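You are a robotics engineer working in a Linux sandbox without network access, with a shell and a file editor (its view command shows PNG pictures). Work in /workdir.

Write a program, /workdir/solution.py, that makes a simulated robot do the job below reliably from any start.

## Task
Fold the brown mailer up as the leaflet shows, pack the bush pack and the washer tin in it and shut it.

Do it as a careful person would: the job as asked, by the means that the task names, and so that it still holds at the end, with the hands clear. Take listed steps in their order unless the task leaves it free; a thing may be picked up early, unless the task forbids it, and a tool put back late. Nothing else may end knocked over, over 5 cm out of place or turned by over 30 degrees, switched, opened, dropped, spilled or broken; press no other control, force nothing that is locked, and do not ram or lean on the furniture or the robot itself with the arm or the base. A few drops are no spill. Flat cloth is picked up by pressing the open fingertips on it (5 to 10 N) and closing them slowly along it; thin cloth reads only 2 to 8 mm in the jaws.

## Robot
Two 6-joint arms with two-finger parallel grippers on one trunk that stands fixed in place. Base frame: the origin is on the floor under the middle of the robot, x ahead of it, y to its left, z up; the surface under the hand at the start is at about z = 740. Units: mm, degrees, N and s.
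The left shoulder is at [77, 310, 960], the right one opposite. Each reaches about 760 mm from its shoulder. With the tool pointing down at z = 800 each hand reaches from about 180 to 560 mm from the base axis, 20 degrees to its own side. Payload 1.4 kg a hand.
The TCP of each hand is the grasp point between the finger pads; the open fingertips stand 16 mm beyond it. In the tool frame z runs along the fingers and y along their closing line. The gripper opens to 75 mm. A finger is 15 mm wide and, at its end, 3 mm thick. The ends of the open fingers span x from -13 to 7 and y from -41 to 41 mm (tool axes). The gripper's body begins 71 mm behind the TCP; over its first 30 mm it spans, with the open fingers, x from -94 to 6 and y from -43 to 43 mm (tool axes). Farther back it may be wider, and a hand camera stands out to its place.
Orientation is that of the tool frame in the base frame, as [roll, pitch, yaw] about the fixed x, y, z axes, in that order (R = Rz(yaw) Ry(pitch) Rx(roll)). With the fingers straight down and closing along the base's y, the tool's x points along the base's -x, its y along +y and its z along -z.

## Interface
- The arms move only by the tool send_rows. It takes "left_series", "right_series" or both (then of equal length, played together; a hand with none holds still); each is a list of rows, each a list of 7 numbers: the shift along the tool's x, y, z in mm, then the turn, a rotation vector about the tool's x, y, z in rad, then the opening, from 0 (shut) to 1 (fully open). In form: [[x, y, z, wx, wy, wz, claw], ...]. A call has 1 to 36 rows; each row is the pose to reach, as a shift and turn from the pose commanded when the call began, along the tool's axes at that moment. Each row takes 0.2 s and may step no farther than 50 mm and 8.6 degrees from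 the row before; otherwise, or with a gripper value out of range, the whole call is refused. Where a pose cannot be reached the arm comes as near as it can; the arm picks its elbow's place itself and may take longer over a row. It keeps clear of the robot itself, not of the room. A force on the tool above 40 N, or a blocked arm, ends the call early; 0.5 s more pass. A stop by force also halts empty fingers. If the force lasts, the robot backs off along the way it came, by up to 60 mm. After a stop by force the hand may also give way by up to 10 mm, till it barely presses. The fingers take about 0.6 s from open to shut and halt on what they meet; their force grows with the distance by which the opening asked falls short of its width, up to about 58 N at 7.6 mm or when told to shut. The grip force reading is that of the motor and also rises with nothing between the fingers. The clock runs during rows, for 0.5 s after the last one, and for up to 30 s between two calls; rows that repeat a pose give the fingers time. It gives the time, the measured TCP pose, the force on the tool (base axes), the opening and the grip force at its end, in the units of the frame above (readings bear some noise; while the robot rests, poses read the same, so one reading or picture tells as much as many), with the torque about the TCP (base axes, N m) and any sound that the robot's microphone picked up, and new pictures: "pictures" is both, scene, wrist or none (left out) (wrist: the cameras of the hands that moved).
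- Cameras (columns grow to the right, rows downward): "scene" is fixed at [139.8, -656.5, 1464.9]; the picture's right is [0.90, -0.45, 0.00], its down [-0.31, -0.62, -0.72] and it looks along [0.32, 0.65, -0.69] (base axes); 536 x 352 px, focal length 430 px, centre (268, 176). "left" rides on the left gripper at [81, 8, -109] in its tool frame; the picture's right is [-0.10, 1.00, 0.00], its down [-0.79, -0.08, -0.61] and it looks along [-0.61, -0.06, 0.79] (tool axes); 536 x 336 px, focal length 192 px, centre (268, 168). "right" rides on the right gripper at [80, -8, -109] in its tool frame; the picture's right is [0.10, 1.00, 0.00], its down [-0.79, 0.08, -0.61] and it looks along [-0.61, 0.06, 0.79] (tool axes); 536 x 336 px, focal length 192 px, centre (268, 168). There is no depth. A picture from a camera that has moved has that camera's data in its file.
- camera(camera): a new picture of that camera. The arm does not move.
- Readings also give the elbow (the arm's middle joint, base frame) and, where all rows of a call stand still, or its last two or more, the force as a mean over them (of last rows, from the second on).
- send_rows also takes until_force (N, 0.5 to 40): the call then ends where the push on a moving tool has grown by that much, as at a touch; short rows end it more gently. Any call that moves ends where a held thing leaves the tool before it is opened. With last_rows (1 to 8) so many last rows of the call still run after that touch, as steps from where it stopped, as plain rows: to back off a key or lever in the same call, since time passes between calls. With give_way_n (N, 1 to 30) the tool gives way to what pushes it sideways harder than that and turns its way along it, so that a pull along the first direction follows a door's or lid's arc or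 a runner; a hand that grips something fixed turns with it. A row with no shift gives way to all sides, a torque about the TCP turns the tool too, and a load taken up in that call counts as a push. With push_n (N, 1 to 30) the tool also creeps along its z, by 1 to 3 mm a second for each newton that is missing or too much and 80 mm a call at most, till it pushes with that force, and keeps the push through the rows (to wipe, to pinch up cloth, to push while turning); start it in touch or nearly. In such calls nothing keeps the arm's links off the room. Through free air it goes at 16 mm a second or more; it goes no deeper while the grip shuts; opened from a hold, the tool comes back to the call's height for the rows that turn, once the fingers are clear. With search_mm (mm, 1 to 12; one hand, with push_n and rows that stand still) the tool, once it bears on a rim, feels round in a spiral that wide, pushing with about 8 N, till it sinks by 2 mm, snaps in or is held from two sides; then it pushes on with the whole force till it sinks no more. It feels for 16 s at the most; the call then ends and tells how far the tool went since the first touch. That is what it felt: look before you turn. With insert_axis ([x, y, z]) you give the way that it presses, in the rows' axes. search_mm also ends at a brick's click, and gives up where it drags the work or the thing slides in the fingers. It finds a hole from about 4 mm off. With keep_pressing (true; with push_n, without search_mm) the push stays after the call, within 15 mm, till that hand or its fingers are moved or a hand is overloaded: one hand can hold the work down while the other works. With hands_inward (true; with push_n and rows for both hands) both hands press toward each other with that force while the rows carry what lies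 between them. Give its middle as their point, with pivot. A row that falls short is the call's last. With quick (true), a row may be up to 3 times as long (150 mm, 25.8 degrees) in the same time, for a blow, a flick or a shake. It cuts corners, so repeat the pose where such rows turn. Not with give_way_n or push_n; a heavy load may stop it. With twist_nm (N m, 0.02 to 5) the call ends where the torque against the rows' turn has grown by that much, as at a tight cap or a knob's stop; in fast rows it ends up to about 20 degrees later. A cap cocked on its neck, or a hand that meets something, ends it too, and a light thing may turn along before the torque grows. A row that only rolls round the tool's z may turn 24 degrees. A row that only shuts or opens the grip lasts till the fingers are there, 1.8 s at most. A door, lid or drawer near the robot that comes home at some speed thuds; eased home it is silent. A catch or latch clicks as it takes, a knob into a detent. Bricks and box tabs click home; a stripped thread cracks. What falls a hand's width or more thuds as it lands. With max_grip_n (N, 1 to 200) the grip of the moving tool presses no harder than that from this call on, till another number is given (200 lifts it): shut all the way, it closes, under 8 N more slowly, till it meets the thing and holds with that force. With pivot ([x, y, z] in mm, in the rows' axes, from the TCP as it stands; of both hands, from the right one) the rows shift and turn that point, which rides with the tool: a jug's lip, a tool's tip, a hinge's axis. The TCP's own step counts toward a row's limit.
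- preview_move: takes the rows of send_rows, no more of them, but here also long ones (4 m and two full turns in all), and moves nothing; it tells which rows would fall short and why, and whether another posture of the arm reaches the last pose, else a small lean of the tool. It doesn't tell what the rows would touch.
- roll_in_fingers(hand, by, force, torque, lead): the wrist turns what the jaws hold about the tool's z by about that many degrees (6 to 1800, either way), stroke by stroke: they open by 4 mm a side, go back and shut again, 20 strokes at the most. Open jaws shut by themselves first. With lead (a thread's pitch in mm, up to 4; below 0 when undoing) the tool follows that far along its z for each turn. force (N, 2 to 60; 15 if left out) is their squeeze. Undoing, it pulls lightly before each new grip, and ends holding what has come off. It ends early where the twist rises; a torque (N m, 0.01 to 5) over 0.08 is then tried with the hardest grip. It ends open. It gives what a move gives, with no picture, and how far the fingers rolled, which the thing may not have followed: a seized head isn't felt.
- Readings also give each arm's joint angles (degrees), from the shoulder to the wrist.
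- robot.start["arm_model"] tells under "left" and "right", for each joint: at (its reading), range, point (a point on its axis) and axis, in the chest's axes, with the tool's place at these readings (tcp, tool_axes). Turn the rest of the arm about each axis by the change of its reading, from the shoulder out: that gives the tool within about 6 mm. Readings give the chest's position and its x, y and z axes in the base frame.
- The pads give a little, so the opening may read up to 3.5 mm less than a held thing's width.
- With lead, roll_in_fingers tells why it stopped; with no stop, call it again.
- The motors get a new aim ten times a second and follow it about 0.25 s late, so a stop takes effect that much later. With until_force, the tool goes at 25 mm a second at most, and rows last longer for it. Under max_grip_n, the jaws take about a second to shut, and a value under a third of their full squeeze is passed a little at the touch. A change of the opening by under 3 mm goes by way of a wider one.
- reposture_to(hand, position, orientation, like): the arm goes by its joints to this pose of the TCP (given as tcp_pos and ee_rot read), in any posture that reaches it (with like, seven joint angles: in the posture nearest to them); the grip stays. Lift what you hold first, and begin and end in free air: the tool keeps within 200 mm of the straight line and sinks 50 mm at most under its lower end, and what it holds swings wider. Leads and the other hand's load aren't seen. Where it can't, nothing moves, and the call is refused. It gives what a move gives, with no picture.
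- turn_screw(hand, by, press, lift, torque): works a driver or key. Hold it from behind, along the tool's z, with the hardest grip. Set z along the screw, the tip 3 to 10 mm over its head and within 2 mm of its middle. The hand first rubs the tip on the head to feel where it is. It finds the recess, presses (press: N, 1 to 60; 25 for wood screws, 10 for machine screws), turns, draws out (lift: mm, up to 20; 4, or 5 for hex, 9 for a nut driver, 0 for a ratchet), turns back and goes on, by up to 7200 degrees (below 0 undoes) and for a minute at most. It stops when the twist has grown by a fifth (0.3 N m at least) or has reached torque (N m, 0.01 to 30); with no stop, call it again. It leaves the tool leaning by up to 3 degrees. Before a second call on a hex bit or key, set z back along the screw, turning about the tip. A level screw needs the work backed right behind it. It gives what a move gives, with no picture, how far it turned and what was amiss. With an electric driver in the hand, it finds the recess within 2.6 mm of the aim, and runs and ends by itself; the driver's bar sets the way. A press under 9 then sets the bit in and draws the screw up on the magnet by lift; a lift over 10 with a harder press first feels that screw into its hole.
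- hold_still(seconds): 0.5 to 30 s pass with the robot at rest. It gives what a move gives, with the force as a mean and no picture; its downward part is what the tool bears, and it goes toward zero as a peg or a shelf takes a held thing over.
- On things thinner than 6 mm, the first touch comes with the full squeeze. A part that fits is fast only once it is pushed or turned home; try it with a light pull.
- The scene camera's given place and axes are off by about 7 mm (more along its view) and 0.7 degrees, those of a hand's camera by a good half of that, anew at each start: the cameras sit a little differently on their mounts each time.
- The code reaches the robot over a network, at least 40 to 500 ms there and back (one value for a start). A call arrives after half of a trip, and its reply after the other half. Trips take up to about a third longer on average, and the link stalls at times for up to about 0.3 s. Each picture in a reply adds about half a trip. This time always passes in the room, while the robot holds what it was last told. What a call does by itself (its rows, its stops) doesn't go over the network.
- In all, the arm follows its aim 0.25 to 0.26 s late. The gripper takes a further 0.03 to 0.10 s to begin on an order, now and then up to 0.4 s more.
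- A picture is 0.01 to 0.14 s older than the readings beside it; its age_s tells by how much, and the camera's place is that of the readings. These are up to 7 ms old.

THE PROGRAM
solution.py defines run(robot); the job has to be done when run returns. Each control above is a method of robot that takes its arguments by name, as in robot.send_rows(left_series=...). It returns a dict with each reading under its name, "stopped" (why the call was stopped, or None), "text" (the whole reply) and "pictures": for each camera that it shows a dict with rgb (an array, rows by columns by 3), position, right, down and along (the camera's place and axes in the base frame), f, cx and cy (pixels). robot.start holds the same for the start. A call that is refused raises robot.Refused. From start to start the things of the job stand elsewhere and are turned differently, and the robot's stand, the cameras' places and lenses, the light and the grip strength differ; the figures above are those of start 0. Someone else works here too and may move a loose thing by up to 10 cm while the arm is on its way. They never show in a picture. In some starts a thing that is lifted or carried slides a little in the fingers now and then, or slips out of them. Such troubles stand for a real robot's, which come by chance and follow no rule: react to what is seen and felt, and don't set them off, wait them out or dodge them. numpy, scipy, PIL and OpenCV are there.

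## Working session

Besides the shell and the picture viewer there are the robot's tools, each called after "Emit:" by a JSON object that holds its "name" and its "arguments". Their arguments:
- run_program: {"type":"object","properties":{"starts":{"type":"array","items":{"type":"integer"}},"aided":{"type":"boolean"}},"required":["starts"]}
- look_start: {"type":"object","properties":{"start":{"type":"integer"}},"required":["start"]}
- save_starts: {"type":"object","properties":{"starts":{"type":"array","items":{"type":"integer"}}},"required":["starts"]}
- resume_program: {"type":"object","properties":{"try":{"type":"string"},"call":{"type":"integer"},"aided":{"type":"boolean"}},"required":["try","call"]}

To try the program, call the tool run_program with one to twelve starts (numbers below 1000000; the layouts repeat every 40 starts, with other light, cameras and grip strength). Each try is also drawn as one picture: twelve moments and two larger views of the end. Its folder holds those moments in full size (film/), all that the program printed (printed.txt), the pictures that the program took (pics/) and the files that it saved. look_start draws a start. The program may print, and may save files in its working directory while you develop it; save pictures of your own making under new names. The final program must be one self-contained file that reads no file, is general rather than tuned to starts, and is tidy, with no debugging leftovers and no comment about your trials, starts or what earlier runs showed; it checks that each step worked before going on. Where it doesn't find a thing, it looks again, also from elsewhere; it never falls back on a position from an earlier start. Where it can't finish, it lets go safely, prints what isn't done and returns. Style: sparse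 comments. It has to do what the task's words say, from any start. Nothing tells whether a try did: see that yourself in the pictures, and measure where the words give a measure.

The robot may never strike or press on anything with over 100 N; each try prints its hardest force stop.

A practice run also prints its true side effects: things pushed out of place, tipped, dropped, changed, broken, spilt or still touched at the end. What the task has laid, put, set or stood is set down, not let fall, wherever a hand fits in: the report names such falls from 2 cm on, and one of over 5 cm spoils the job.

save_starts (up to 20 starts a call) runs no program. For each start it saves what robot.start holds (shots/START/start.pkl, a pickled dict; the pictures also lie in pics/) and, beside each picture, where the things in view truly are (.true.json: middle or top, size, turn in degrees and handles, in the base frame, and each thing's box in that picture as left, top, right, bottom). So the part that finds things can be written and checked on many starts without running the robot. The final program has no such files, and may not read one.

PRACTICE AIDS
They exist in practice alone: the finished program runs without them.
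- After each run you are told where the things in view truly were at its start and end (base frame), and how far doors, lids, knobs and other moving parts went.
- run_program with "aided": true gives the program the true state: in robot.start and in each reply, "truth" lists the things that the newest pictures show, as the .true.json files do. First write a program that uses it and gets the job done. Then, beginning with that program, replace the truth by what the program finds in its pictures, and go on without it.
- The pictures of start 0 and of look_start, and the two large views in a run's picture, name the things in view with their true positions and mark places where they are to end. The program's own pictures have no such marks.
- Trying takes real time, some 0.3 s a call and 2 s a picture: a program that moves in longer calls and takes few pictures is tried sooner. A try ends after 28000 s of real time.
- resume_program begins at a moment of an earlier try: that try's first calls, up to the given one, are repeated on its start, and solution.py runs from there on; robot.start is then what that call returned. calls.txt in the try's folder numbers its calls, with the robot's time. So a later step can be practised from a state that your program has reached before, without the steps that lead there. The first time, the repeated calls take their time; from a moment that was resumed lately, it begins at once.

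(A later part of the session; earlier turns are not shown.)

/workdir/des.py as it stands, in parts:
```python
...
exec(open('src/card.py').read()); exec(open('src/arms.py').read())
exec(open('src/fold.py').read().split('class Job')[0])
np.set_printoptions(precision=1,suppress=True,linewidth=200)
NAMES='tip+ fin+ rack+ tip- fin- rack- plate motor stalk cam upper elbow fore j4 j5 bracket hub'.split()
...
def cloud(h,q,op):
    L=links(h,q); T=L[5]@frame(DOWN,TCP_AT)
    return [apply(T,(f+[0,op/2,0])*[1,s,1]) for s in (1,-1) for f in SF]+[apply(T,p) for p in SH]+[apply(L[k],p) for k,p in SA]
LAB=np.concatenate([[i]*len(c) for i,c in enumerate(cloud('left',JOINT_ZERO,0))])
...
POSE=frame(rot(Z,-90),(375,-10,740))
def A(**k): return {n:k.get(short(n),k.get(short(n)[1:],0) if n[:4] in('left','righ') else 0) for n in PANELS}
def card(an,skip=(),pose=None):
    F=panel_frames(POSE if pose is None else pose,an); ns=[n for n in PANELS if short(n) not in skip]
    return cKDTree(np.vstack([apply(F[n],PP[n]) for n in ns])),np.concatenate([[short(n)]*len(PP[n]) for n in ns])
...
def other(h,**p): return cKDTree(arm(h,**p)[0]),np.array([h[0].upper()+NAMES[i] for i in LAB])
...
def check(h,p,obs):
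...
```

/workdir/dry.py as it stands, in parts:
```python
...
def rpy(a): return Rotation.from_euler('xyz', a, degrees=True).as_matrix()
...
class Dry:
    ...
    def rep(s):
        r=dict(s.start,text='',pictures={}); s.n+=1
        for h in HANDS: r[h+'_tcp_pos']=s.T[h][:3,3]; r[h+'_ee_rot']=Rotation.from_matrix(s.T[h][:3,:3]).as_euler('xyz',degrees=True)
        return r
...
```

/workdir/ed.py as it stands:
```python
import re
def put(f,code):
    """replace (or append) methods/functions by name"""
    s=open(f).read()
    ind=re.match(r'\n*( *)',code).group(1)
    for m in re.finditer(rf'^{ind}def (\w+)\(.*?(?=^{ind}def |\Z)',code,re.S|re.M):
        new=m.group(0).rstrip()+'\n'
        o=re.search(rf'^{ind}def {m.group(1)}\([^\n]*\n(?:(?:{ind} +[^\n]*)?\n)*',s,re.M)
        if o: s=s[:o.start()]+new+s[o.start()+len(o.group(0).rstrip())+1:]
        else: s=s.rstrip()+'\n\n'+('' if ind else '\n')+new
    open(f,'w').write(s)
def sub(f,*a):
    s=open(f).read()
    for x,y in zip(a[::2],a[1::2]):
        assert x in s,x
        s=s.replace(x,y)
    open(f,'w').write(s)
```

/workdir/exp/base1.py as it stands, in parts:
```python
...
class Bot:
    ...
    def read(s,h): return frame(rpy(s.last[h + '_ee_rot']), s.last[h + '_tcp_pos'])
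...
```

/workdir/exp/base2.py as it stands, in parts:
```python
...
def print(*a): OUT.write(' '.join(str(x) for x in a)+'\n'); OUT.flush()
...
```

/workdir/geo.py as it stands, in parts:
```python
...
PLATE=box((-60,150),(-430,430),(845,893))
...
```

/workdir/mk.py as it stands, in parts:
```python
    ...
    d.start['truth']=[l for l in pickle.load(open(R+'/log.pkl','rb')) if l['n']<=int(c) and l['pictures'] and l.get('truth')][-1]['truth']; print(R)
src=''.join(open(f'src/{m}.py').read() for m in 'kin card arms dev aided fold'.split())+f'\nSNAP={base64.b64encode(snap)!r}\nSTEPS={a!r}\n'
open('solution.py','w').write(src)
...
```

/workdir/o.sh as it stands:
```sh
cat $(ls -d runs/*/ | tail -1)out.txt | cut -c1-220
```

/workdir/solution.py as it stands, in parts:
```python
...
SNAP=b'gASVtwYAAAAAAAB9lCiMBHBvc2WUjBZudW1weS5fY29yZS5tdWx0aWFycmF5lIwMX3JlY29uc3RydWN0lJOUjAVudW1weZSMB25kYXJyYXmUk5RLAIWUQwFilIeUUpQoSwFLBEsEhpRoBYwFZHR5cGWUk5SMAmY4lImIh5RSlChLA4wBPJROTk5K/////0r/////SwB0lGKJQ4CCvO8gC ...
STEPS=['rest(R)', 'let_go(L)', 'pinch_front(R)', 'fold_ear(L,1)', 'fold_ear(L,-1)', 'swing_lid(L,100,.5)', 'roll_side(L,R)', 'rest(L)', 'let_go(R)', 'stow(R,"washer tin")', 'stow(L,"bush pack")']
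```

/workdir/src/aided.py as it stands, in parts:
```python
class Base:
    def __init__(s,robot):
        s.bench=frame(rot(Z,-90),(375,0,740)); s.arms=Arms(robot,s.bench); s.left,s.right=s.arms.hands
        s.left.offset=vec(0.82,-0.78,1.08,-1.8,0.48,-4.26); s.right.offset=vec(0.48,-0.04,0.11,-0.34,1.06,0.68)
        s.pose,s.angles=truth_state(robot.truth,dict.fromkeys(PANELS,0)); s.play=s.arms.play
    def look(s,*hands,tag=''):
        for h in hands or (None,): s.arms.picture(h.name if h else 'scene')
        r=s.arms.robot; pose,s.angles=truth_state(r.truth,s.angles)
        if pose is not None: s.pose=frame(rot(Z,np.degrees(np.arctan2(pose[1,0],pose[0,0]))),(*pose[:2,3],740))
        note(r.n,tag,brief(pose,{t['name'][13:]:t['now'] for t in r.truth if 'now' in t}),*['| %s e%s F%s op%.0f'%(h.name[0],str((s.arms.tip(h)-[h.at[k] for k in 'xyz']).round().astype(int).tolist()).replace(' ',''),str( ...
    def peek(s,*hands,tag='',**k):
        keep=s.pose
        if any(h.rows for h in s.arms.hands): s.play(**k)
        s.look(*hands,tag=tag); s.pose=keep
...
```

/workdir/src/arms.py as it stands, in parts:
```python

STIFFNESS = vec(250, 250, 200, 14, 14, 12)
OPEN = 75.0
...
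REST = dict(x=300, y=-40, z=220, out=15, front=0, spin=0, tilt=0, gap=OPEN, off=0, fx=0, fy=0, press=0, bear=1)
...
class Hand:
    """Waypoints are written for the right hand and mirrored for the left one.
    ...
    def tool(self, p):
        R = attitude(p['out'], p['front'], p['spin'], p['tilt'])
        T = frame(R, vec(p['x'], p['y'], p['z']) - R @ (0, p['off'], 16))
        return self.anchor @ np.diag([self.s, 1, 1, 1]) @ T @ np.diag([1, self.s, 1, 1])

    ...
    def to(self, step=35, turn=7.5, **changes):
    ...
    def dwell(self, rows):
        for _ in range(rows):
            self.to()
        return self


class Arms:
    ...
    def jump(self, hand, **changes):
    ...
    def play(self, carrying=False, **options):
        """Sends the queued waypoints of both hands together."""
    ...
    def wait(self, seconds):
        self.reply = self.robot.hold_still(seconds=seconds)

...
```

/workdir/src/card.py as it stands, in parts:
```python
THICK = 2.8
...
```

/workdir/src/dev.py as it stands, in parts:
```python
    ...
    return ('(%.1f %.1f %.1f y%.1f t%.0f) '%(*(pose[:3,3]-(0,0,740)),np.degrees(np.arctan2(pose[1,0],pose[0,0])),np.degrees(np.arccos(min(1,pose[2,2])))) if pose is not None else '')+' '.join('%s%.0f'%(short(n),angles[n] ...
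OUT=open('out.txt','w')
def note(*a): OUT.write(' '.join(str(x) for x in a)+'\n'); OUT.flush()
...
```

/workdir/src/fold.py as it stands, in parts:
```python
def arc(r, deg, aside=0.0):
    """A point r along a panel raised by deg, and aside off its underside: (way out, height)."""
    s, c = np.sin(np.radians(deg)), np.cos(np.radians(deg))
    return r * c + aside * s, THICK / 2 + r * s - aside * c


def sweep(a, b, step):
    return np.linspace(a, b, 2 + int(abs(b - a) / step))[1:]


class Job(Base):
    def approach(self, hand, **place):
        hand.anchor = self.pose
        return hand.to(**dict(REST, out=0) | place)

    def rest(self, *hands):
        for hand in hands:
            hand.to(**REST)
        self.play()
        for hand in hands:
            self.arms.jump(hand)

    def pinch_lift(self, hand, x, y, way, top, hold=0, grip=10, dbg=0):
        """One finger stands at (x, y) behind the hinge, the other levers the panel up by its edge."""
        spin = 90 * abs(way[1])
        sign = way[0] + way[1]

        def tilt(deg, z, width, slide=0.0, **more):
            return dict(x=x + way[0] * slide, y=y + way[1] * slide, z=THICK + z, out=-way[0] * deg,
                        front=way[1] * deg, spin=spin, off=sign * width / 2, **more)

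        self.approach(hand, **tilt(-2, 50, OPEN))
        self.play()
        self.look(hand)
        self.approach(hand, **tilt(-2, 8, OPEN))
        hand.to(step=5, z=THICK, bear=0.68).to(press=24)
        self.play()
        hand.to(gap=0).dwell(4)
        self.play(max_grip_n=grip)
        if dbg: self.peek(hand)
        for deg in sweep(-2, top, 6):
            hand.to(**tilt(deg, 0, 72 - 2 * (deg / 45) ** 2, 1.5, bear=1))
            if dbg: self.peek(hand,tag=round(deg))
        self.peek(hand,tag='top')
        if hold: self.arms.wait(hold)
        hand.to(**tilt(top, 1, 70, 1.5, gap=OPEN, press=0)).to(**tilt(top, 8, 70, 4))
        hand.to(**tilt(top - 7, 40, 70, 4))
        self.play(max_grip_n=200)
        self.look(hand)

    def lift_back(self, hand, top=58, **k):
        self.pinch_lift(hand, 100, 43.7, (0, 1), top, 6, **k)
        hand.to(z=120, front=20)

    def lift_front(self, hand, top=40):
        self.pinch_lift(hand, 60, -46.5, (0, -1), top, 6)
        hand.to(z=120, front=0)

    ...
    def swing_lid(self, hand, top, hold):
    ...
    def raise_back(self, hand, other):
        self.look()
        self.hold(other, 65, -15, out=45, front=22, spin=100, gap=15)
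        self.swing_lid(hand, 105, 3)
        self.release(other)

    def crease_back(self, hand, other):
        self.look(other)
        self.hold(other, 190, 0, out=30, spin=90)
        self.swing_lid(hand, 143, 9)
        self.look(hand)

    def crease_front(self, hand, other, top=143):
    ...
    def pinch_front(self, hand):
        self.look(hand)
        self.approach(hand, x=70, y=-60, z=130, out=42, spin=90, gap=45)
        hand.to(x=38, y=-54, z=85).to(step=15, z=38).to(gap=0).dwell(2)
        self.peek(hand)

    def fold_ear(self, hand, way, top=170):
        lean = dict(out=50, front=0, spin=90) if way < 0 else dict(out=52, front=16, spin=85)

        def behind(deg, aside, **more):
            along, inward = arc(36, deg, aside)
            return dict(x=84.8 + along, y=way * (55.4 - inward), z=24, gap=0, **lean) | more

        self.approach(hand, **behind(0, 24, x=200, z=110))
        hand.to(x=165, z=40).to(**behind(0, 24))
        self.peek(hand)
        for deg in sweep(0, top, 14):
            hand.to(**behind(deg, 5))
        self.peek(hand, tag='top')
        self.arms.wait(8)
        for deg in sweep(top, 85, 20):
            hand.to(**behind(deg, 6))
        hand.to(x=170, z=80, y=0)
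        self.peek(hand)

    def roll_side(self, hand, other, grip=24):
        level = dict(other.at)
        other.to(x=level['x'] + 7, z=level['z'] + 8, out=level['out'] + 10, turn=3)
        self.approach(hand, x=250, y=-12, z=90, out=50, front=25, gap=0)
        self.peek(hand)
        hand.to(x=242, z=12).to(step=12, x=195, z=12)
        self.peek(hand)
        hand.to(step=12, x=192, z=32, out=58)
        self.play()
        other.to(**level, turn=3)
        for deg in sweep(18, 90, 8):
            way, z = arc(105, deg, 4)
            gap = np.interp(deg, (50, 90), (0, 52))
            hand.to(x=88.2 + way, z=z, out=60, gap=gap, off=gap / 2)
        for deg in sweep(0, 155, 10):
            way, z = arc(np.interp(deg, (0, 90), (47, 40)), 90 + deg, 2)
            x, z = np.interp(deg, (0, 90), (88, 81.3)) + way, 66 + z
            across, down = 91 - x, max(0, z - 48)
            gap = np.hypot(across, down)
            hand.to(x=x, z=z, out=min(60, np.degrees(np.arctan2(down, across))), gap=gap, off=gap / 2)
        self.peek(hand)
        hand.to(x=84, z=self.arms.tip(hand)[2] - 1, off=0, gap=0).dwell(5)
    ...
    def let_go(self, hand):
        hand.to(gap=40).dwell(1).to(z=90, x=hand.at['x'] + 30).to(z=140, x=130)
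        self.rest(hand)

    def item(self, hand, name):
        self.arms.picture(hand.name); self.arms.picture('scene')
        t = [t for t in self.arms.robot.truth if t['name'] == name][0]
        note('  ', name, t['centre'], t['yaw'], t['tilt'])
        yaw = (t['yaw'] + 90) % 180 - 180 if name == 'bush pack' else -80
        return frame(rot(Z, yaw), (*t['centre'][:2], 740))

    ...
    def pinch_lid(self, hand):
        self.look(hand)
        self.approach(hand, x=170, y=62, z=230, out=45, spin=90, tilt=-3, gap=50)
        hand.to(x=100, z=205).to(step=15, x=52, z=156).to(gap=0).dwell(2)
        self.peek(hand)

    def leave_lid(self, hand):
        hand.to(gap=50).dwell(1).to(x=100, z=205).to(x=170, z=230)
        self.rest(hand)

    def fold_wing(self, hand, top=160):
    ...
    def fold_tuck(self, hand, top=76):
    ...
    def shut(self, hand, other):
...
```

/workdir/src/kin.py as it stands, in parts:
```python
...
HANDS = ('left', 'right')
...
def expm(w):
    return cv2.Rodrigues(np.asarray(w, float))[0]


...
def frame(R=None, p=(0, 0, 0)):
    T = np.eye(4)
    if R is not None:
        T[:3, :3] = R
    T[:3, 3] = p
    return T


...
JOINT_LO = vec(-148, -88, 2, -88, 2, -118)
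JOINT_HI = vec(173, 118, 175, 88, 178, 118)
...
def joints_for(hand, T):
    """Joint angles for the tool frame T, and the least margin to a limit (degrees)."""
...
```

View /workdir/v/a.png

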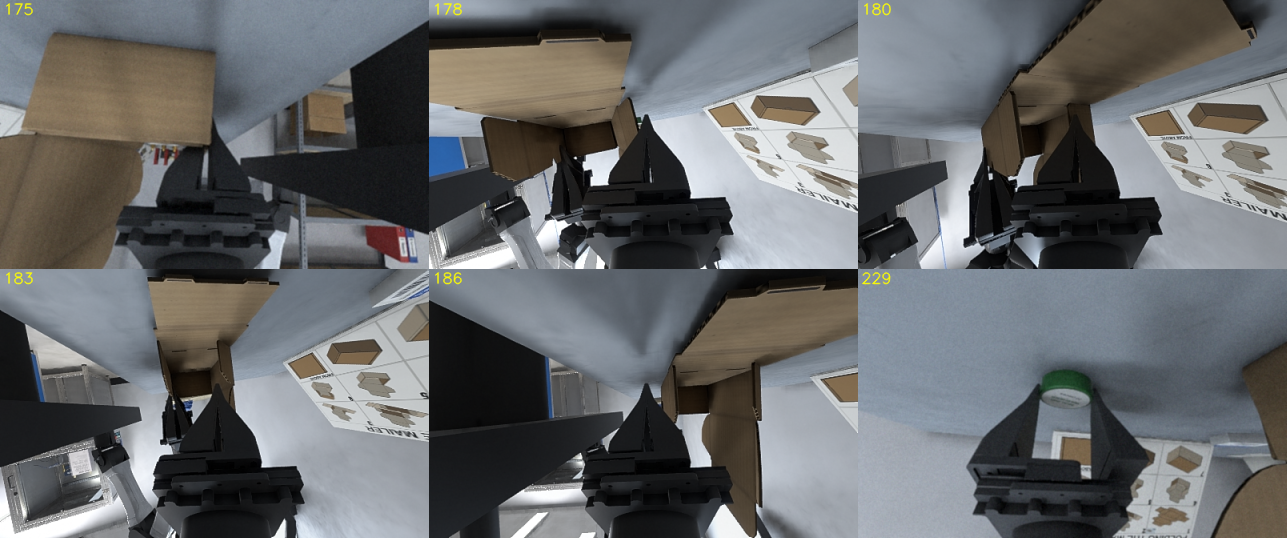

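View /workdir/runs/035_start19/film.png

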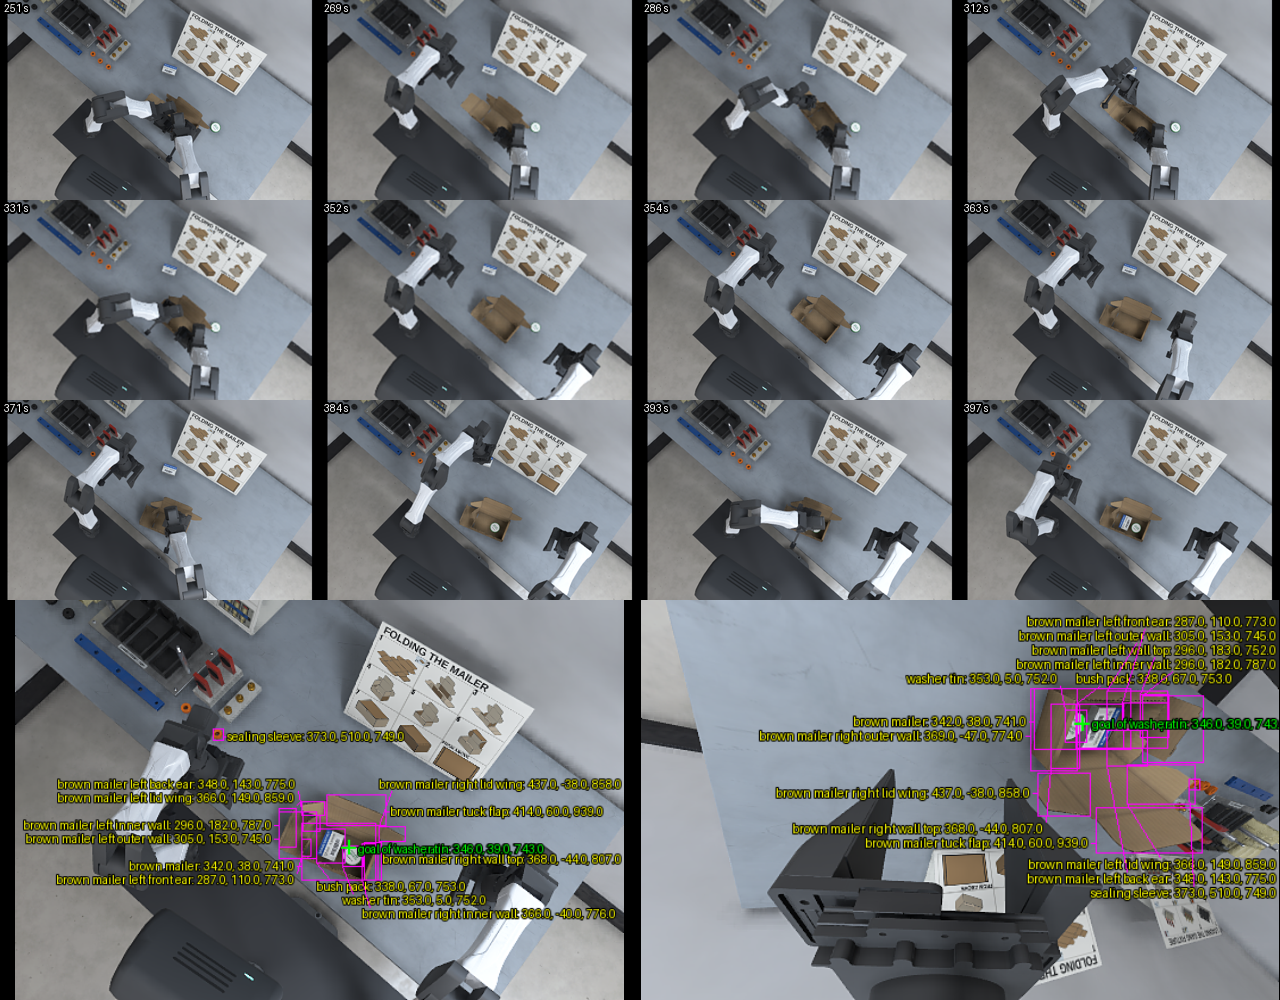

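```bash
cd /workdir && cat >> des.py <<'E'
def score(h,p,obs,fw=2.5):
    if joints_for(h,Hand(h,POSE).tool(REST|p))[1]<1: return -1
    m,c,q=check(h,p,obs); return min(m*4,c[1][0]*fw,c[2][0])
def plan(h,path,outs=range(30,81,7),fronts=range(-14,64,7),spins=range(-120,136,15),fw=2.5,cap=25,jump=1):
    G=list(itertools.product(outs,fronts,spins)); sh=(len(outs),len(fronts),len(spins))
    S=[np.array([score(h,dict(out=o,front=f,spin=s)|p,obs,fw) for o,f,s in G]).reshape(sh) for p,obs in path]
    print('best each',[(int(s.max()),G[s.argmax()]) for s in S])
    M=np.min(S,0); print('const',M.max(),G[M.argmax()])
    V=[S[0]]
    for s in S[1:]: V.append(np.minimum(s,ndimage.maximum_filter(V[-1],2*jump+1,mode='nearest')))
    i=np.unravel_index((V[-1]+.01*S[-1]).argmax(),sh); o=[i]
    for v,s in zip(V[-2::-1],S[-2::-1]):
        k=np.zeros(sh); k[i]=1; k=ndimage.maximum_filter(k,2*jump+1)+k*.001; i=np.unravel_index(((v+.01*s+5)*k).argmax(),sh); o.append(i)
    for (p,obs),i in zip(path,o[::-1]):
        l=dict(out=outs[i[0]],front=fronts[i[1]],spin=spins[i[2]]); print(list(l.values()),*check(h,l|p,obs))
    return S
E
cat > t.py <<'E'
from des import *
import des
hold=other('left',x=38,y=-54,z=38,out=42,spin=90,gap=2)
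def behind(deg,aside,way=1,r=38,z=24):
    along,inward=arc(r,deg,aside); return dict(x=84.8+along,y=way*(55.4-inward),z=z,gap=0)
for z in (24,42):
    path=[(behind(d,a,z=z),[card(A(F=88,B=88,rbe=d),skip=('rbe',)),hold]) for d,a in ((0,24),(20,5),(55,5),(90,5),(130,5),(165,5))]
    if z==24:
        for p,o in path: print(check('right',dict(out=52,front=16,spin=85)|p,o))
    plan('right',path)
E
time python3 t.py
```

```text
(43, [(19, 'tip+/table'), (1, 'fin+/rW'), (2, 'rack-/rW')], array([  9.,  34., 125., -13.,  45., -54.]))
(41, [(17, 'tip+/rO'), (5, 'fin-/rW'), (5, 'rack-/rW')], array([ 10.,  30., 134., -19.,  46., -53.]))
(36, [(17, 'tip+/rO'), (24, 'fin-/rW'), (11, 'plate/rW')], array([ 13.,  28., 139., -24.,  47., -50.]))
(34, [(17, 'tip+/rO'), (31, 'fin+/rfe'), (15, 'cam/rI')], array([ 17.,  28., 141., -28.,  50., -45.]))
(37, [(17, 'tip+/base'), (28, 'fin-/rW'), (11, 'plate/rW')], array([ 21.,  30., 138., -30.,  53., -41.]))
(42, [(13, 'tip-/B'), (11, 'fin-/Lid'), (1, 'plate/rW')], array([ 23.,  33., 132., -28.,  54., -40.]))
best each [(41, (51, -14, 15)), (39, (44, 28, -30)), (39, (44, 28, -30)), (29, (51, 28, -15)), (19, (30, 14, 135)), (17, (30, 49, 15))]
const 9.0 (65, 28, -15)
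[51, 28, -15] 46 [(21, 'tip-/table'), (33, 'fin-/rO'), (29, 'plate/rW')] [  3.  42. 129. -33.  49.  48.]
[44, 35, -15] 31 [(19, 'tip-/rO'), (34, 'fin-/rO'), (38, 'plate/rI')] [  8.  36. 143. -46.  61.  50.]
[44, 35, 0] 27 [(18, 'tip-/rO'), (33, 'fin-/rO'), (33, 'plate/rW')] [ 12.  32. 147. -49.  64.  39.]
[37, 35, 15] 28 [(18, 'tip-/rO'), (19, 'fin+/rW'), (21, 'rack-/rW')] [ 22.  27. 147. -41.  76.  25.]
[30, 42, 15] 30 [(17, 'tip-/base'), (19, 'fin+/F'), (18, 'rack+/F')] [ 32.  27. 145. -42.  92.  28.]
[30, 49, 15] 31 [(11, 'tip-/B'), (18, 'fin-/rW'), (17, 'rack+/rW')] [ 36.  32. 143. -50. 100.  29.]
best each [(49, (58, -14, 30)), (47, (51, 35, -15)), (46, (51, 28, -15)), (35, (30, 21, 120)), (29, (30, 21, 120)), (23, (30, 28, 120))]
const 14.0 (51, 21, 135)
[58, 28, 135] 29 [(20, 'tip-/rW'), (19, 'fin-/rW'), (31, 'plate/rW')] [ 12.  35. 146. -54.  51. -87.]
[51, 21, 135] 21 [(35, 'tip-/B'), (39, 'fin-/rW'), (40, 'plate/rW')] [ 13.  26. 147. -34.  52. -96.]
[44, 21, 135] 22 [(37, 'tip+/rO'), (27, 'fin+/rfe'), (39, 'plate/rW')] [ 20.  21. 149. -30.  61. -95.]
[37, 21, 120] 30 [(36, 'tip-/B'), (31, 'fin+/F'), (34, 'plate/rW')] [ 28.  19. 144. -21.  71. -78.]
[30, 21, 120] 38 [(29, 'tip-/B'), (34, 'fin+/F'), (29, 'plate/rW')] [ 35.  21. 136. -12.  80. -76.]
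[30, 28, 120] 39 [(11, 'tip-/B'), (23, 'fin-/Lid'), (23, 'plate/rW')] [ 38.  25. 135. -20.  87. -73.]
real	1m12.887s
user	1m12.895s
sys	0m0.072s
```

```bash
cd /workdir && cat > chk.py <<'E'
# python3 chk.py "A(F=88,...)" skip,skip 'setup step' ... -- 'checked step' ... : clearances of whole steps against a fixed card
import sys,des
from des import *
from dry import Dry,rpy
import json
class Chk(Dry):
    obs=None
    def test(s,Q):
        if s.obs is None: return
        for h in Q:
            o=[k for k in HANDS if k!=h][0]; qo=Q.get(o,joints_for(o,s.T[o])[0])
            P=np.vstack(cloud(h,Q[h],s.g[h]*75)); d=P[:,2]-740; w=np.full(len(P),'table',object)
            t=np.linalg.norm(np.maximum(0,np.maximum(PLATE.min(0)-P,P-PLATE.max(0))),axis=1)+100*(LAB==10); w[t<d]='trunk'; d=np.minimum(d,t)
            key=(o,qo.tobytes(),s.g[o])
            if getattr(s,'key',0)!=key: s.key=key; s.tree=(cKDTree(np.vstack(cloud(o,qo,s.g[o]*75))),np.array(['@'+n for n in NAMES])[LAB])
            for T,l in s.obs+[s.tree]:
                e,i=T.query(P,distance_upper_bound=30); k=e<d; w[k]=l[i[k]]; d=np.minimum(d,e)
            for n,M in (('fin',FIN),('body',BODY)):
                i=np.flatnonzero(M)[d[M].argmin()]; s.w[h[0]+n]=min(s.w.get(h[0]+n,(99,)),(int(round(d[i])),NAMES[LAB[i]]+'/'+w[i],s.i))
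            m=min((Q[h]-JOINT_LO).min(),(JOINT_HI-Q[h]).min(),(Q[h][2]-24)/2); s.w[h[0]+'joint']=min(s.w.get(h[0]+'joint',(99,)),(int(m),str(Q[h].round().astype(int).tolist()),s.i))
    def tell(s,name,n):
        x=[f'{k[0]}:{v[1]} {v[0]}@{v[2]}' for k,v in s.w.items() if v[0]<dict(fin=5,body=14,joint=5)[k[1:]]]
        if x: print('  ',s.n+1,name,n,' | '.join(x))
        return s.rep()
    def reposture_to(s,hand,position,orientation,like=None):
        a=joints_for(hand,s.T[hand])[0]; s.T[hand]=frame(rpy(orientation),position); b=joints_for(hand,s.T[hand])[0]; s.w={}
        for s.i in range(11): s.test({hand:a+(b-a)*s.i/10})
        return s.tell('jump',10)
    def send_rows(s,**k):
        rows={h:k[h+'_series'] for h in HANDS if h+'_series' in k}; T0=dict(s.T); s.w={}
        for s.i in range(len(next(iter(rows.values())))):
            for h in rows: r=rows[h][s.i]; s.T[h]=T0[h]@frame(expm(r[3:6]),r[:3]); s.g[h]=r[6]
            s.test({h:joints_for(h,s.T[h])[0] for h in rows})
        return s.tell('rows',s.i+1)
ns={}; exec(compile(''.join(open(f'src/{m}.py').read() for m in 'kin card arms dev aided fold'.split()).replace("open('out.txt'","open('/dev/null'"),'x','exec'),ns); ns['STIFFNESS'][:]=1e9
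d=Chk(19); d.start['truth']=[dict(name='washer tin',centre=(520,-240,750),yaw=0,tilt=0),dict(name='bush pack',centre=(520,220,750),yaw=0,tilt=0)]
ST=dict(pose=POSE,an=A()); ns['truth_state']=lambda t,an:(ST['pose'],ST['an'])
j=ns['Job'](ns['Rec'](d)); L,R=j.left,j.right; L.offset*=0; R.offset*=0
for h in (L,R): j.arms.jump(h)
K={}
def go(step,skip='',on=True,**k):
    K.update(k); ST['an']=A(**K); d.obs=[card(ST['an'],skip.split(),ST['pose'])] if on else None
    if on: print(step)
    eval('j.'+step)
    if L.rows or R.rows: j.play()
E
python3 - <<'E'
from ed import *
put('src/fold.py','''
    def fold_ear(self, hand, way, top=170):
        def behind(deg, aside, **more):
            along, inward = arc(37, deg, aside)
            lean = dict(z=24, out=50, front=0, spin=90) if way < 0 else dict(
                z=32, out=np.interp(deg, (20, 140), (50, 31)), front=np.interp(deg, (120, 165), (21, 26)), spin=128)
            return dict(x=84.8 + along, y=way * (55.4 - inward), gap=0, **lean) | more

        self.approach(hand, **behind(0, 24, x=220, z=110))
        hand.to(x=175, z=45).to(**behind(0, 24))
        self.peek(hand)
        for deg in sweep(0, top, 14):
            hand.to(**behind(deg, 5))
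        self.peek(hand, tag='top')
        self.arms.wait(8)
        for deg in sweep(top, 85, 20):
            hand.to(**behind(deg, 6))
        hand.to(x=170, z=80, y=0)
        self.peek(hand)

    def take(self, hand, name):
        place = self.item(hand, name)
        hand.anchor = place
        self.arms.jump(hand, x=0, y=-30, z=150, out=0, front=27)
        hand.to(y=0, z=45).to(step=12, z=7).to(gap=0).dwell(4)
        self.peek(hand, max_grip_n=30)
        hand.to(y=-15, z=130)
        self.play(carrying=True)

    def stage(self, hand, name):
        self.take(hand, name)
        hand.anchor = self.bench
        self.arms.jump(hand, x=260, y=120, z=130)
        hand.to(y=135, z=30).to(step=6, z=7)
        self.play(carrying=True)
        hand.to(gap=OPEN).dwell(2).to(z=120)
        self.play(max_grip_n=200)
        self.rest(hand)

    def stow(self, hand, name):
        self.take(hand, name)
        self.look()
        hand.anchor = self.pose
        self.arms.jump(hand, x=250, y=-30, z=130)
        hand.to(x=28, y=-20, z=95).to(y=2, z=80).to(step=15, z=20).to(step=5, z=10)
        self.peek(hand)
        hand.to(gap=61).dwell(2).to(step=15, z=80).to(y=-30, z=110).to(x=200)
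        self.play(max_grip_n=200)
        self.item(hand, name)
        self.rest(hand)
''')
sub('src/fold.py',"def lift_back(self, hand, top=58, **k):\n        self.pinch_lift(hand, 100, 43.7, (0, 1), top, 6, **k)","def lift_back(self, hand, top=48, x=95, grip=16, **k):\n        self.pinch_lift(hand, x, 43.7, (0, 1), top, 6, grip, **k)")
E
cat > t.py <<'E'
from chk import *
go('lift_front(R)','F rfe lfe'); go('rest(R)',F=20)
go('lift_back(R)','B rbe lbe Lid rW lW Tk'); go('raise_back(R,L)','B rbe lbe Lid rW lW Tk',B=22)
go('crease_back(R,L)','B rbe lbe Lid rW lW Tk',B=50); go('crease_front(R,L)','F rfe lfe',B=88)
go('rest(L)',F=86); go('pinch_front(L)'); go('fold_ear(R,1)','rbe'); go('fold_ear(R,-1)','rfe',rbe=90); go('rest(R)',rfe=90); go('let_go(L)')
go('pinch_front(R)'); go('fold_ear(L,1)','lbe'); go('fold_ear(L,-1)','lfe',lbe=90); go('swing_lid(L,100,.5)','Tk',lfe=90)
go('roll_side(L,R)','lO lT lI'); go('rest(L)',lO=90,lT=80,lI=100); go('let_go(R)'); go('pinch_front(L)');go('roll_side(R,L)','rO rT rI'); go('rest(R)',rO=90,rT=80,rI=100); go('let_go(L)')
go('stow(R,"washer tin")'); go('stow(L,"bush pack")')
go('pinch_lid(L)'); go('fold_wing(R)','rW'); go('rest(R)',rW=90); go('leave_lid(L)'); go('pinch_lid(R)'); go('fold_wing(L)','lW'); go('rest(L)',lW=90); go('leave_lid(R)')
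E
time python3 t.py
```

```text
lift_front(R)
   7 rows 8 r:[37, 66, 62, 86, 67, -60] 1@7
   10 rows 5 r:[37, 66, 62, 86, 67, -60] 1@0
rest(R)
lift_back(R)
raise_back(R,L)
crease_back(R,L)
crease_front(R,L)
rest(L)
pinch_front(L)
   57 rows 22 l:fin-/F 3@19
fold_ear(R,1)
   59 rows 22 r:plate/rW 13@21
fold_ear(R,-1)
   68 rows 13 r:fin+/F 2@12
rest(R)
let_go(L)
pinch_front(R)
   78 rows 22 r:fin+/F 3@19
fold_ear(L,1)
   80 rows 22 l:plate/lW 12@21
fold_ear(L,-1)
   89 rows 13 l:fin-/F 2@12
swing_lid(L,100,.5)
roll_side(L,R)
   101 rows 6 r:fin+/F 2@0
   106 rows 26 r:fin+/F 2@1
   108 rows 6 l:fin+/lfe 1@0
   110 rows 9 l:fin+/lfe 1@0
rest(L)
let_go(R)
pinch_front(L)
   122 rows 22 l:fin-/F 3@19
roll_side(R,L)
   124 rows 6 l:fin+/lI 1@2
   129 rows 26 l:fin+/lI 1@0
   131 rows 6 r:fin+/rfe 1@0
   133 rows 9 r:fin+/rfe 1@0
rest(R)
let_go(L)
stow(R,"washer tin")
   152 rows 16 r:j5/Tk 11@13
   154 rows 15 r:fin-/rT 1@0 | r:rack-/rT 9@0
stow(L,"bush pack")
   167 rows 16 l:plate/Lid 12@14
   169 rows 15 l:fin+/lT 1@0 | l:rack+/lI 9@0
pinch_lid(L)
   175 rows 24 l:fin-/Tk 1@21
fold_wing(R)
rest(R)
leave_lid(L)
pinch_lid(R)
   193 rows 24 r:fin+/Tk 1@21
fold_wing(L)
rest(L)
leave_lid(R)
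real	0m5.788s
user	0m5.761s
sys	0m0.078s
```

```bash
cd /workdir && python3 - <<'E'
from ed import *
sub('src/fold.py',"hand.to(x=38, y=-54, z=85).to(step=15, z=38)","hand.to(x=31, y=-54, z=85).to(step=15, z=38)","hand.to(step=5, z=THICK, bear=0.68).to(press=24)","hand.to(step=5, z=THICK, bear=0.68).to(press=27)")
E
python3 mk.py 'stage(R,"washer tin")' 'stage(L,"bush pack")' 'slide(R)' 'lift_front(R)' 'lift_back(R)' 'raise_back(R,L)' 'crease_back(R,L)' 'crease_front(R,L)' 'pinch_front(L)' 'fold_ear(R,1)' 'fold_ear(R,-1)' 'rest(R)' 'let_go(L)' 'pinch_front(R)' 'fold_ear(L,1)' 'fold_ear(L,-1)' 'swing_lid(L,100,.5)' 'roll_side(L,R)' 'rest(L)' 'let_go(R)' 'pinch_front(L)' 'roll_side(R,L)' 'rest(R)' 'let_go(L)' 'stow(R,"washer tin")' 'stow(L,"bush pack")' 'pinch_lid(L)' 'fold_wing(R)' 'rest(R)' 'leave_lid(L)'
```

```text
39 (30, '', '') (34, 'fin-') (2, 'right', [37.0, 66.0, 62.0, 86.0, 66.0, -60.0])
42 (30, '', '') (21, 'fin-') (1, 'right', [37.0, 64.0, 63.0, 87.0, 66.0, -60.0])
58 (30, '', '') (7, 'fin-') (14, 'left', [-5.0, 10.0, 97.0, 74.0, 72.0, -7.0])
67 (30, '', '') (7, 'fin-') (26, 'left', [26.0, 5.0, 149.0, -17.0, 65.0, -50.0])
179 (13, 'j5', 'j5') (53, 'fin+') (46, 'right', [41.0, 29.0, 116.0, 21.0, 112.0, 36.0])
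```

Emit:
{"name": "run_program", "arguments": {"starts": [19], "aided": true}}

```text
start 19: the program ran to its end; ended at 456 s after 246 calls; force stops 0; side effects: none; picture: runs/036_start19/film.png
truly, at the start (base frame, mm): brown mailer middle [364.0, 47.0, 741.0], turned -93.0 degrees; bush pack middle [583.0, 243.0, 750.0], turned -69.0 degrees; brown mailer inside top [368.0, 47.0, 743.0], turned -93.0 degrees; washer tin middle [488.0, -148.0, 749.0], turned -103.0 degrees; sealing sleeve middle [369.0, 570.0, 749.0], turned -90.0 degrees; blanking slide middle [441.0, 615.0, 799.0], turned -90.0 degrees; sealing sleeve middle [373.0, 510.0, 749.0], turned -90.0 degrees; sealing sleeve middle [373.0, 630.0, 749.0], turned -90.0 degrees; test nipple middle [442.0, 530.0, 766.0], turned -90.0 degrees; blanking slide middle [489.0, 615.0, 799.0], turned -90.0 degrees; test nipple middle [490.0, 530.0, 766.0], turned -90.0 degrees; nipple holder middle [490.0, 530.0, 750.0], turned -90.0 degrees; slide holder middle [490.0, 615.0, 755.0], turned -90.0 degrees; blanking slide middle [537.0, 615.0, 799.0], turned -90.0 degrees; test nipple middle [538.0, 530.0, 766.0], turned -90.0 degrees; clamp bar middle [330.0, 860.0, 746.0], turned -90.0 degrees
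truly, at the end (base frame, mm): brown mailer middle [387.0, 14.0, 741.0], turned -87.0 degrees; bush pack middle [387.0, 42.0, 753.0], turned 3.0 degrees; brown mailer inside top [391.0, 14.0, 743.0], turned -87.0 degrees; washer tin middle [392.0, -25.0, 752.0], turned -103.0 degrees; brown mailer left lid wing middle [448.0, 117.0, 858.0], turned to 0.0 degrees (shut 90.0, open 0.0); brown mailer right lid wing middle [432.0, -60.0, 861.0], turned to 92.6 degrees (shut 90.0, open 0.0); brown mailer left wall top middle [383.0, 99.0, 807.0], turned to 80.0 degrees (shut 90.0, open 0.0); brown mailer right wall top middle [390.0, -72.0, 807.0], turned to 79.1 degrees (shut 90.0, open 0.0); brown mailer left outer wall middle [383.0, 102.0, 774.0], turned to 89.6 degrees (shut 90.0, open 0.0); brown mailer right outer wall middle [390.0, -75.0, 774.0], turned to 89.6 degrees (shut 90.0, open 0.0); brown mailer right front ear middle [359.0, -73.0, 773.0], turned to 89.5 degrees (shut 90.0, open 0.0); sealing sleeve middle [373.0, 510.0, 749.0], turned -90.0 degrees; brown mailer left inner wall middle [383.0, 95.0, 776.0], turned to 99.2 degrees (shut 90.0, open 0.0); brown mailer right inner wall middle [390.0, -68.0, 776.0], turned to 100.2 degrees (shut 90.0, open 0.0); brown mailer left back ear middle [416.0, 100.0, 775.0], turned to 89.4 degrees (shut 90.0, open 0.0); test nipple middle [442.0, 530.0, 766.0], turned -90.0 degrees
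truly, parts that move: brown mailer left inner wall turns from 90 (shut) to 0 (open) degrees: 0 at the start, 0 to 111.3 on the way, 99.2 at the end; brown mailer left wall top turns from 90 (shut) to 0 (open) degrees: 0 at the start, -0.8 to 83 on the way, 80 at the end; brown mailer left outer wall turns from 90 (shut) to 0 (open) degrees: -0 at the start, -0.6 to 90.4 on the way, 89.6 at the end; brown mailer left front ear turns from 90 (shut) to 0 (open) degrees: -0 at the start, -3.6 to 161.4 on the way, 89.5 at the end; brown mailer left back ear turns from 90 (shut) to 0 (open) degrees: 0 at the start, -16.2 to 141.2 on the way, 89.4 at the end; brown mailer front wall turns from 90 (shut) to 0 (open) degrees: 0 at the start, 0 to 137.5 on the way, 88.5 at the end; brown mailer left lid wing turns from 90 (shut) to 0 (open) degrees: 0 at the start, 0 to 0 on the way, 0 at the end; brown mailer right inner wall turns from 90 (shut) to 0 (open) degrees: 0 at the start, 0 to 108.6 on the way, 100.2 at the end
```

```bash
cd /workdir && sh o.sh
```

```text
== stage(R,"washer tin")
   washer tin [488.0, -148.0, 749.0] -103.0 0
7  (364.0 46.9 -0.3 y-93.2 t0)  | r e[0,-1,-1] F[-1,-1,2] op0
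   snap 14 t 20.8
== stage(L,"bush pack")
   bush pack [583.0, 243.0, 750.0] -69.0 0
19  (364.1 46.9 -0.1 y-93.2 t0)  | l e[0,0,-1] F[0,0,0] op50
   snap 26 t 37.9
== slide(R)
27  (364.0 46.9 -0.2 y-93.1 t0)  | r e[0,0,-1] F[0,1,0] op74
30  (370.1 13.1 0.4 y-91.6 t0)  | r e[-1,-2,-1] F[-4,5,-1] op74
33  (371.1 6.9 0.4 y-91.4 t0)  | r e[-2,-1,-3] F[0,2,-3] op74
   snap 34 t 53.0
== lift_front(R)
36  (371.1 6.9 0.4 y-91.4 t0)  | r e[0,-1,-1] F[-3,1,-1] op74
40 top (371.4 7.0 0.3 y-91.3 t0) F14 | r e[2,-2,-6] F[0,2,23] op57
43  (372.2 10.5 0.3 y-91.1 t0) F14 | r e[1,-2,-1] F[-4,5,-2] op75
   snap 45 t 78.8
== lift_back(R)
47  (372.3 10.4 0.2 y-91.1 t0) F14 | r e[0,0,1] F[4,-6,1] op75
51 top (371.2 10.9 0.3 y-91.0 t0) F14 B11 | r e[4,-9,-11] F[-2,1,22] op52
54  (372.1 10.6 0.2 y-90.9 t0) F14 B12 | r e[0,1,-1] F[0,0,-2] op75
   snap 56 t 102.7
== raise_back(R,L)
57  (372.2 10.6 0.2 y-90.9 t0) F14 B12
59  (372.2 10.7 0.2 y-90.9 t0) F14 B12 | r e[-1,2,1] F[2,-2,1] op75
63 top (374.2 11.8 -0.0 y-89.4 t0) F14 B101 Lid8 | r e[-2,-1,5] F[0,1,2] op0
   snap 68 t 129.9
== crease_back(R,L)
69  (374.3 11.8 -0.0 y-89.4 t0) F14 B50 | l e[1,1,-1] F[0,0,-2] op15
71  (374.2 11.8 0.2 y-89.5 t0) F14 B50 | r e[-1,1,0] F[0,-2,0] op75
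74 top (374.3 11.7 0.1 y-89.4 t0) B141 Lid2 rbe-7 lbe-7 | r e[0,-3,4] F[4,6,13] op0
78  (373.7 11.7 0.2 y-89.5 t0) F14 B84 lbe-4 | r e[-1,1,0] F[0,3,1] op75
   snap 79 t 157.0
== crease_front(R,L)
81 top (381.2 12.1 0.0 y-87.6 t0) F137 B84 rfe-2 rbe-4 lfe-2 lbe-4 | r e[1,0,0] F[3,-7,7] op0
87  (380.9 12.1 0.1 y-87.7 t0) B83 lbe-4 | r e[0,1,0] F[1,1,0] op74 | l e[0,1,0] F[1,4,0] op75
   snap 88 t 183.2
== pinch_front(L)
89  (380.9 12.1 0.1 y-87.7 t0) B83 lbe-4 | l e[0,1,0] F[-1,3,-1] op75
91  (382.1 13.2 0.3 y-87.7 t0) F89 B80 rbe-4 lbe-4 | l e[-1,0,2] F[1,-2,1] op2
   snap 92 t 188.8
== fold_ear(R,1)
94  (381.5 15.7 0.2 y-86.5 t0) F90 B80 rbe-10 lbe-4 | r e[7,7,3] F[3,-1,2] op0
96 top (383.8 17.2 0.2 y-85.7 t0) F90 B71 rbe140 | r e[2,-2,-1] F[3,-3,3] op0
99  (383.8 16.3 0.2 y-86.2 t0) F89 B71 rbe83 lbe-4 | r e[0,3,0] F[-2,3,-2] op0
   snap 100 t 209.5
== fold_ear(R,-1)
102  (383.6 16.0 0.2 y-86.4 t0) F90 B71 rbe83 lbe-4 | r e[-2,-1,1] F[1,0,2] op0
104 top (383.6 15.2 0.2 y-87.4 t0) F89 B72 rfe162 rbe83 lbe-4 | r e[4,7,-1] F[4,4,0] op0
107  (383.0 15.0 0.3 y-87.5 t0) F89 B72 rfe96 rbe83 lbe-4 | r e[1,1,-3] F[0,0,-3] op0
   snap 108 t 228.1
== rest(R)
   snap 111 t 233.2
== let_go(L)
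   snap 114 t 239.9
== pinch_front(R)
115  (383.1 15.0 0.2 y-87.4 t0) rfe96 lbe-4 | r e[0,1,0] F[0,1,-1] op75
117  (383.7 15.2 0.3 y-87.2 t0) F89 B71 rfe96 rbe83 lbe-4 | r e[-1,0,1] F[1,-1,0] op2
   snap 118 t 246.9
== fold_ear(L,1)
120  (382.9 11.8 0.3 y-88.6 t0) F90 B72 rfe96 rbe83 lbe-11 | l e[7,8,2] F[4,-1,5] op0
122 top (387.3 10.2 0.3 y-88.9 t0) F89 B74 rfe96 rbe83 lbe141 | l e[1,-3,-2] F[2,-1,2] op0
125  (387.3 11.3 0.2 y-88.4 t0) F89 B73 rfe96 rbe83 lbe84 | l e[0,2,0] F[-1,2,-2] op0
   snap 126 t 267.3
== fold_ear(L,-1)
128  (386.8 11.9 0.2 y-88.1 t0) F89 B73 rfe96 rbe83 lbe84 | l e[0,-1,0] F[1,1,1] op0
130 top (386.0 12.4 0.1 y-87.4 t0) F89 B73 rfe96 rbe83 lfe161 lbe84 | l e[3,7,0] F[3,6,-1] op0
133  (385.6 12.8 0.2 y-87.2 t0) F89 B73 rfe96 rbe83 lfe96 lbe84 | l e[3,0,-3] F[-1,-1,-2] op0
   snap 134 t 285.7
== swing_lid(L,100,.5)
135  (385.6 12.9 0.1 y-87.2 t0) F89 B73 rfe96 rbe83 lfe96 lbe84 | l e[3,0,-3] F[0,1,-2] op0
138 top (384.5 13.4 0.3 y-86.5 t0) F90 B93 Lid8 rfe96 rbe83 lfe96 lbe84 | l e[2,5,-1] F[3,4,1] op0
   snap 142 t 299.2
== roll_side(L,R)
144  (386.2 12.1 14.3 y-87.6 t9) F89 B84 rfe96 rbe83 rO9 lfe96 lbe84 | l e[0,-1,0] F[0,0,2] op0
146  (386.4 12.1 14.3 y-87.7 t9) F89 B84 rfe96 rbe83 rO9 lfe96 lbe84 lO2 | l e[-1,-2,1] F[0,1,2] op0
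149  (389.1 12.8 0.4 y-87.9 t0) F89 B83 rfe96 rbe83 lfe90 lbe90 lO90 lT83 lI70 | l e[-1,3,2] F[0,1,1] op29
151  (388.3 12.5 0.2 y-87.7 t0) F89 B83 rfe96 rbe83 lfe90 lbe90 lO90 lT69 lI111 | l e[0,2,1] F[-1,3,2] op9
153  (388.2 12.1 0.2 y-87.8 t0) F89 B83 rfe96 rbe83 lfe90 lbe90 lO90 lT79 lI101 | l e[1,2,2] F[3,1,2] op13
  ! 155 heard: click, click
156  (387.8 12.7 0.1 y-87.6 t0) F89 B83 rfe96 rbe83 lfe90 lbe90 lO90 lT80 lI99 | l e[6,-5,-7] F[1,-1,24] op0
158  (387.8 12.9 0.1 y-87.6 t0) F89 B83 rfe96 rbe83 lfe90 lbe89 lO90 lT80 lI99 | l e[2,2,0] F[-1,2,-1] op0
   snap 159 t 323.3
== rest(L)
   snap 162 t 327.2
== let_go(R)
   snap 165 t 334.1
== pinch_front(L)
166  (387.8 13.0 0.0 y-87.5 t0) rfe96 rbe83 lfe90 lO90 lT80 lI99 | l e[1,1,-1] F[-1,-2,-1] op74
168  (389.1 12.7 0.2 y-87.4 t0) F89 B83 rfe96 rbe83 lfe90 lbe89 lO90 lT80 lI99 | l e[0,0,1] F[1,-2,2] op2
   snap 169 t 341.2
== roll_side(R,L)
171  (389.9 14.1 15.4 y-87.0 t10) F89 B83 rfe96 rbe83 lfe90 lbe89 lO90 lT80 lI99 | r e[0,0,0] F[0,-1,2] op0
173  (390.0 14.2 15.3 y-87.0 t10) F89 B83 rfe96 rbe83 lfe90 lbe89 lO90 lT80 lI99 | r e[-1,-2,0] F[1,0,-1] op0
176  (390.6 15.2 0.2 y-86.7 t0) F89 B84 rfe95 rbe90 rO90 rT87 rI62 lfe90 lbe89 lO90 lT80 lI99 | r e[-2,4,3] F[0,-3,2] op32
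178  (391.3 14.1 0.3 y-87.1 t0) F88 B84 rfe90 rbe90 rO90 rT72 rI109 lfe90 lbe89 lO90 lT80 lI99 | r e[-1,3,2] F[0,3,2] op9
  ! 179 heard: click, click
180  (391.4 14.7 0.3 y-86.8 t0) F88 B84 rfe90 rbe90 rO90 rT80 rI101 lfe90 lbe89 lO90 lT80 lI99 | r e[0,3,1] F[4,1,3] op12
183  (391.7 14.9 0.2 y-87.1 t0) F88 rfe90 rbe90 rO90 rT79 rI100 lfe90 lbe89 lO90 lT80 lI99 | r e[5,-7,-8] F[1,-2,25] op0
185  (392.0 14.7 0.2 y-87.0 t0) F88 rfe90 rbe89 rO90 rT79 rI100 lfe90 lbe89 lO90 lT80 lI99 | r e[1,1,-2] F[-1,5,-2] op0
   snap 186 t 364.9
== rest(R)
   snap 189 t 368.8
== let_go(L)
   snap 192 t 375.5
== stow(R,"washer tin")
   washer tin [441.0, -242.0, 749.0] -95.0 0
197  (392.0 14.4 -0.0 y-87.0 t0) F88 B84 rfe90 rbe89 rO90 rT79 rI100 lO90 lT80 | r e[0,-1,0] F[1,-1,0] op51
199  (392.0 14.3 -0.0 y-87.0 t0) F88 B84 rfe90 rbe89 rO90 rT79 rI100 lT80
202  (392.0 14.4 0.0 y-87.0 t0) F88 B84 rfe90 rbe89 rO90 rT79 rI100 lbe89 lO90 lT80 lI99 | r e[1,0,1] F[0,-1,1] op51
   washer tin [395.0, -17.0, 752.0] -101.0 0
   snap 208 t 395.6
== stow(L,"bush pack")
   bush pack [507.0, 260.0, 750.0] -1.0 0
213  (390.8 11.4 -0.0 y-85.9 t0) F88 B84 rfe90 rO90 rT79 lbe89 lT80 lI99 | l e[-1,1,1] F[0,-2,3] op50
215  (390.9 11.3 -0.1 y-85.8 t0) B84 rT79 lbe89 lT80 lI99
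218  (392.5 10.7 -0.0 y-85.9 t0) F88 B84 rfe90 rbe89 rO90 rT79 rI100 lbe89 lO90 lT80 lI99 | l e[1,-1,2] F[2,-2,6] op50
   bush pack [392.0, 41.0, 753.0] 4.0 0
   snap 224 t 416.0
== pinch_lid(L)
225  (390.7 12.7 -0.1 y-87.2 t0) rfe90 rbe89 rO90 rT79 rI100 lbe89 lO90 lT80 lI99 | l e[1,0,0] F[-1,-2,0] op75
227  (390.8 12.6 0.2 y-87.0 t0) F88 B84 Lid4 rT79 rI100 lbe89 lO90 lT80 lI99 | l e[-1,1,1] F[1,-3,0] op2
   snap 228 t 423.8
== fold_wing(R)
230 46 (385.2 12.6 -0.0 y-88.2 t0) B84 Lid4 rfe90 rO90 rT79 rI100 rW34 lbe89 lT80 lI99 | r e[3,6,-1] F[2,5,-2] op0
232 91 (385.1 12.8 0.0 y-88.1 t0) B84 Lid4 rfe90 rO90 rT79 rI100 rW87 lbe89 lT80 lI99 | r e[2,2,-1] F[3,2,2] op0
234 137 (385.1 12.9 0.0 y-88.1 t0) F88 B84 Lid3 rfe90 rO90 rT79 rI100 rW134 lbe89 lT80 | r e[1,1,-1] F[3,1,-1] op0
236 top (386.2 13.6 0.1 y-87.6 t0) F88 B84 Lid3 rfe90 rO90 rT79 rI100 rW156 lbe89 lT80 | r e[1,-1,-2] F[4,-4,2] op0
239  (386.6 13.6 -0.0 y-87.6 t0) B84 Lid3 rfe90 rO90 rT79 rI100 rW93 lO90 lT80 lI99 | r e[1,0,-1] F[-1,1,-4] op0
   snap 240 t 444.1
== rest(R)
   snap 243 t 448.6
== leave_lid(L)
   snap 246 t 455.5
```

```bash
cd /workdir && cat > t.py <<'E'
from chk import *
go('pinch_lid(R)',on=False,F=88,B=84,fe=90,be=90,O=90,T=80,I=100,W=92,Lid=3); go('pinch_front(L)'); go('fold_tuck(R)','Tk'); go('let_go(L)',Tk=45); go('shut(R,L)','Tk Lid rW lW')
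E
python3 t.py; python3 mk.py 36:246 'pinch_lid(R)' 'fold_wing(L)' 'rest(L)' 'pinch_front(L)' 'fold_tuck(R)' 'let_go(L)' 'shut(R,L)'
```

```text
pinch_front(L)
   7 rows 22 l:fin-/F 2@19
fold_tuck(R)
let_go(L)
   21 rows 20 l:j5/Tk 7@0
shut(R,L)
   25 rows 14 l:fin+/lbe 0@13 | l:rack-/lbe 0@13
runs/036_start19
289 (30, '', '') (99,) (0, 'right', [41.0, 52.0, 25.0, 83.0, 79.0, -52.0])
```

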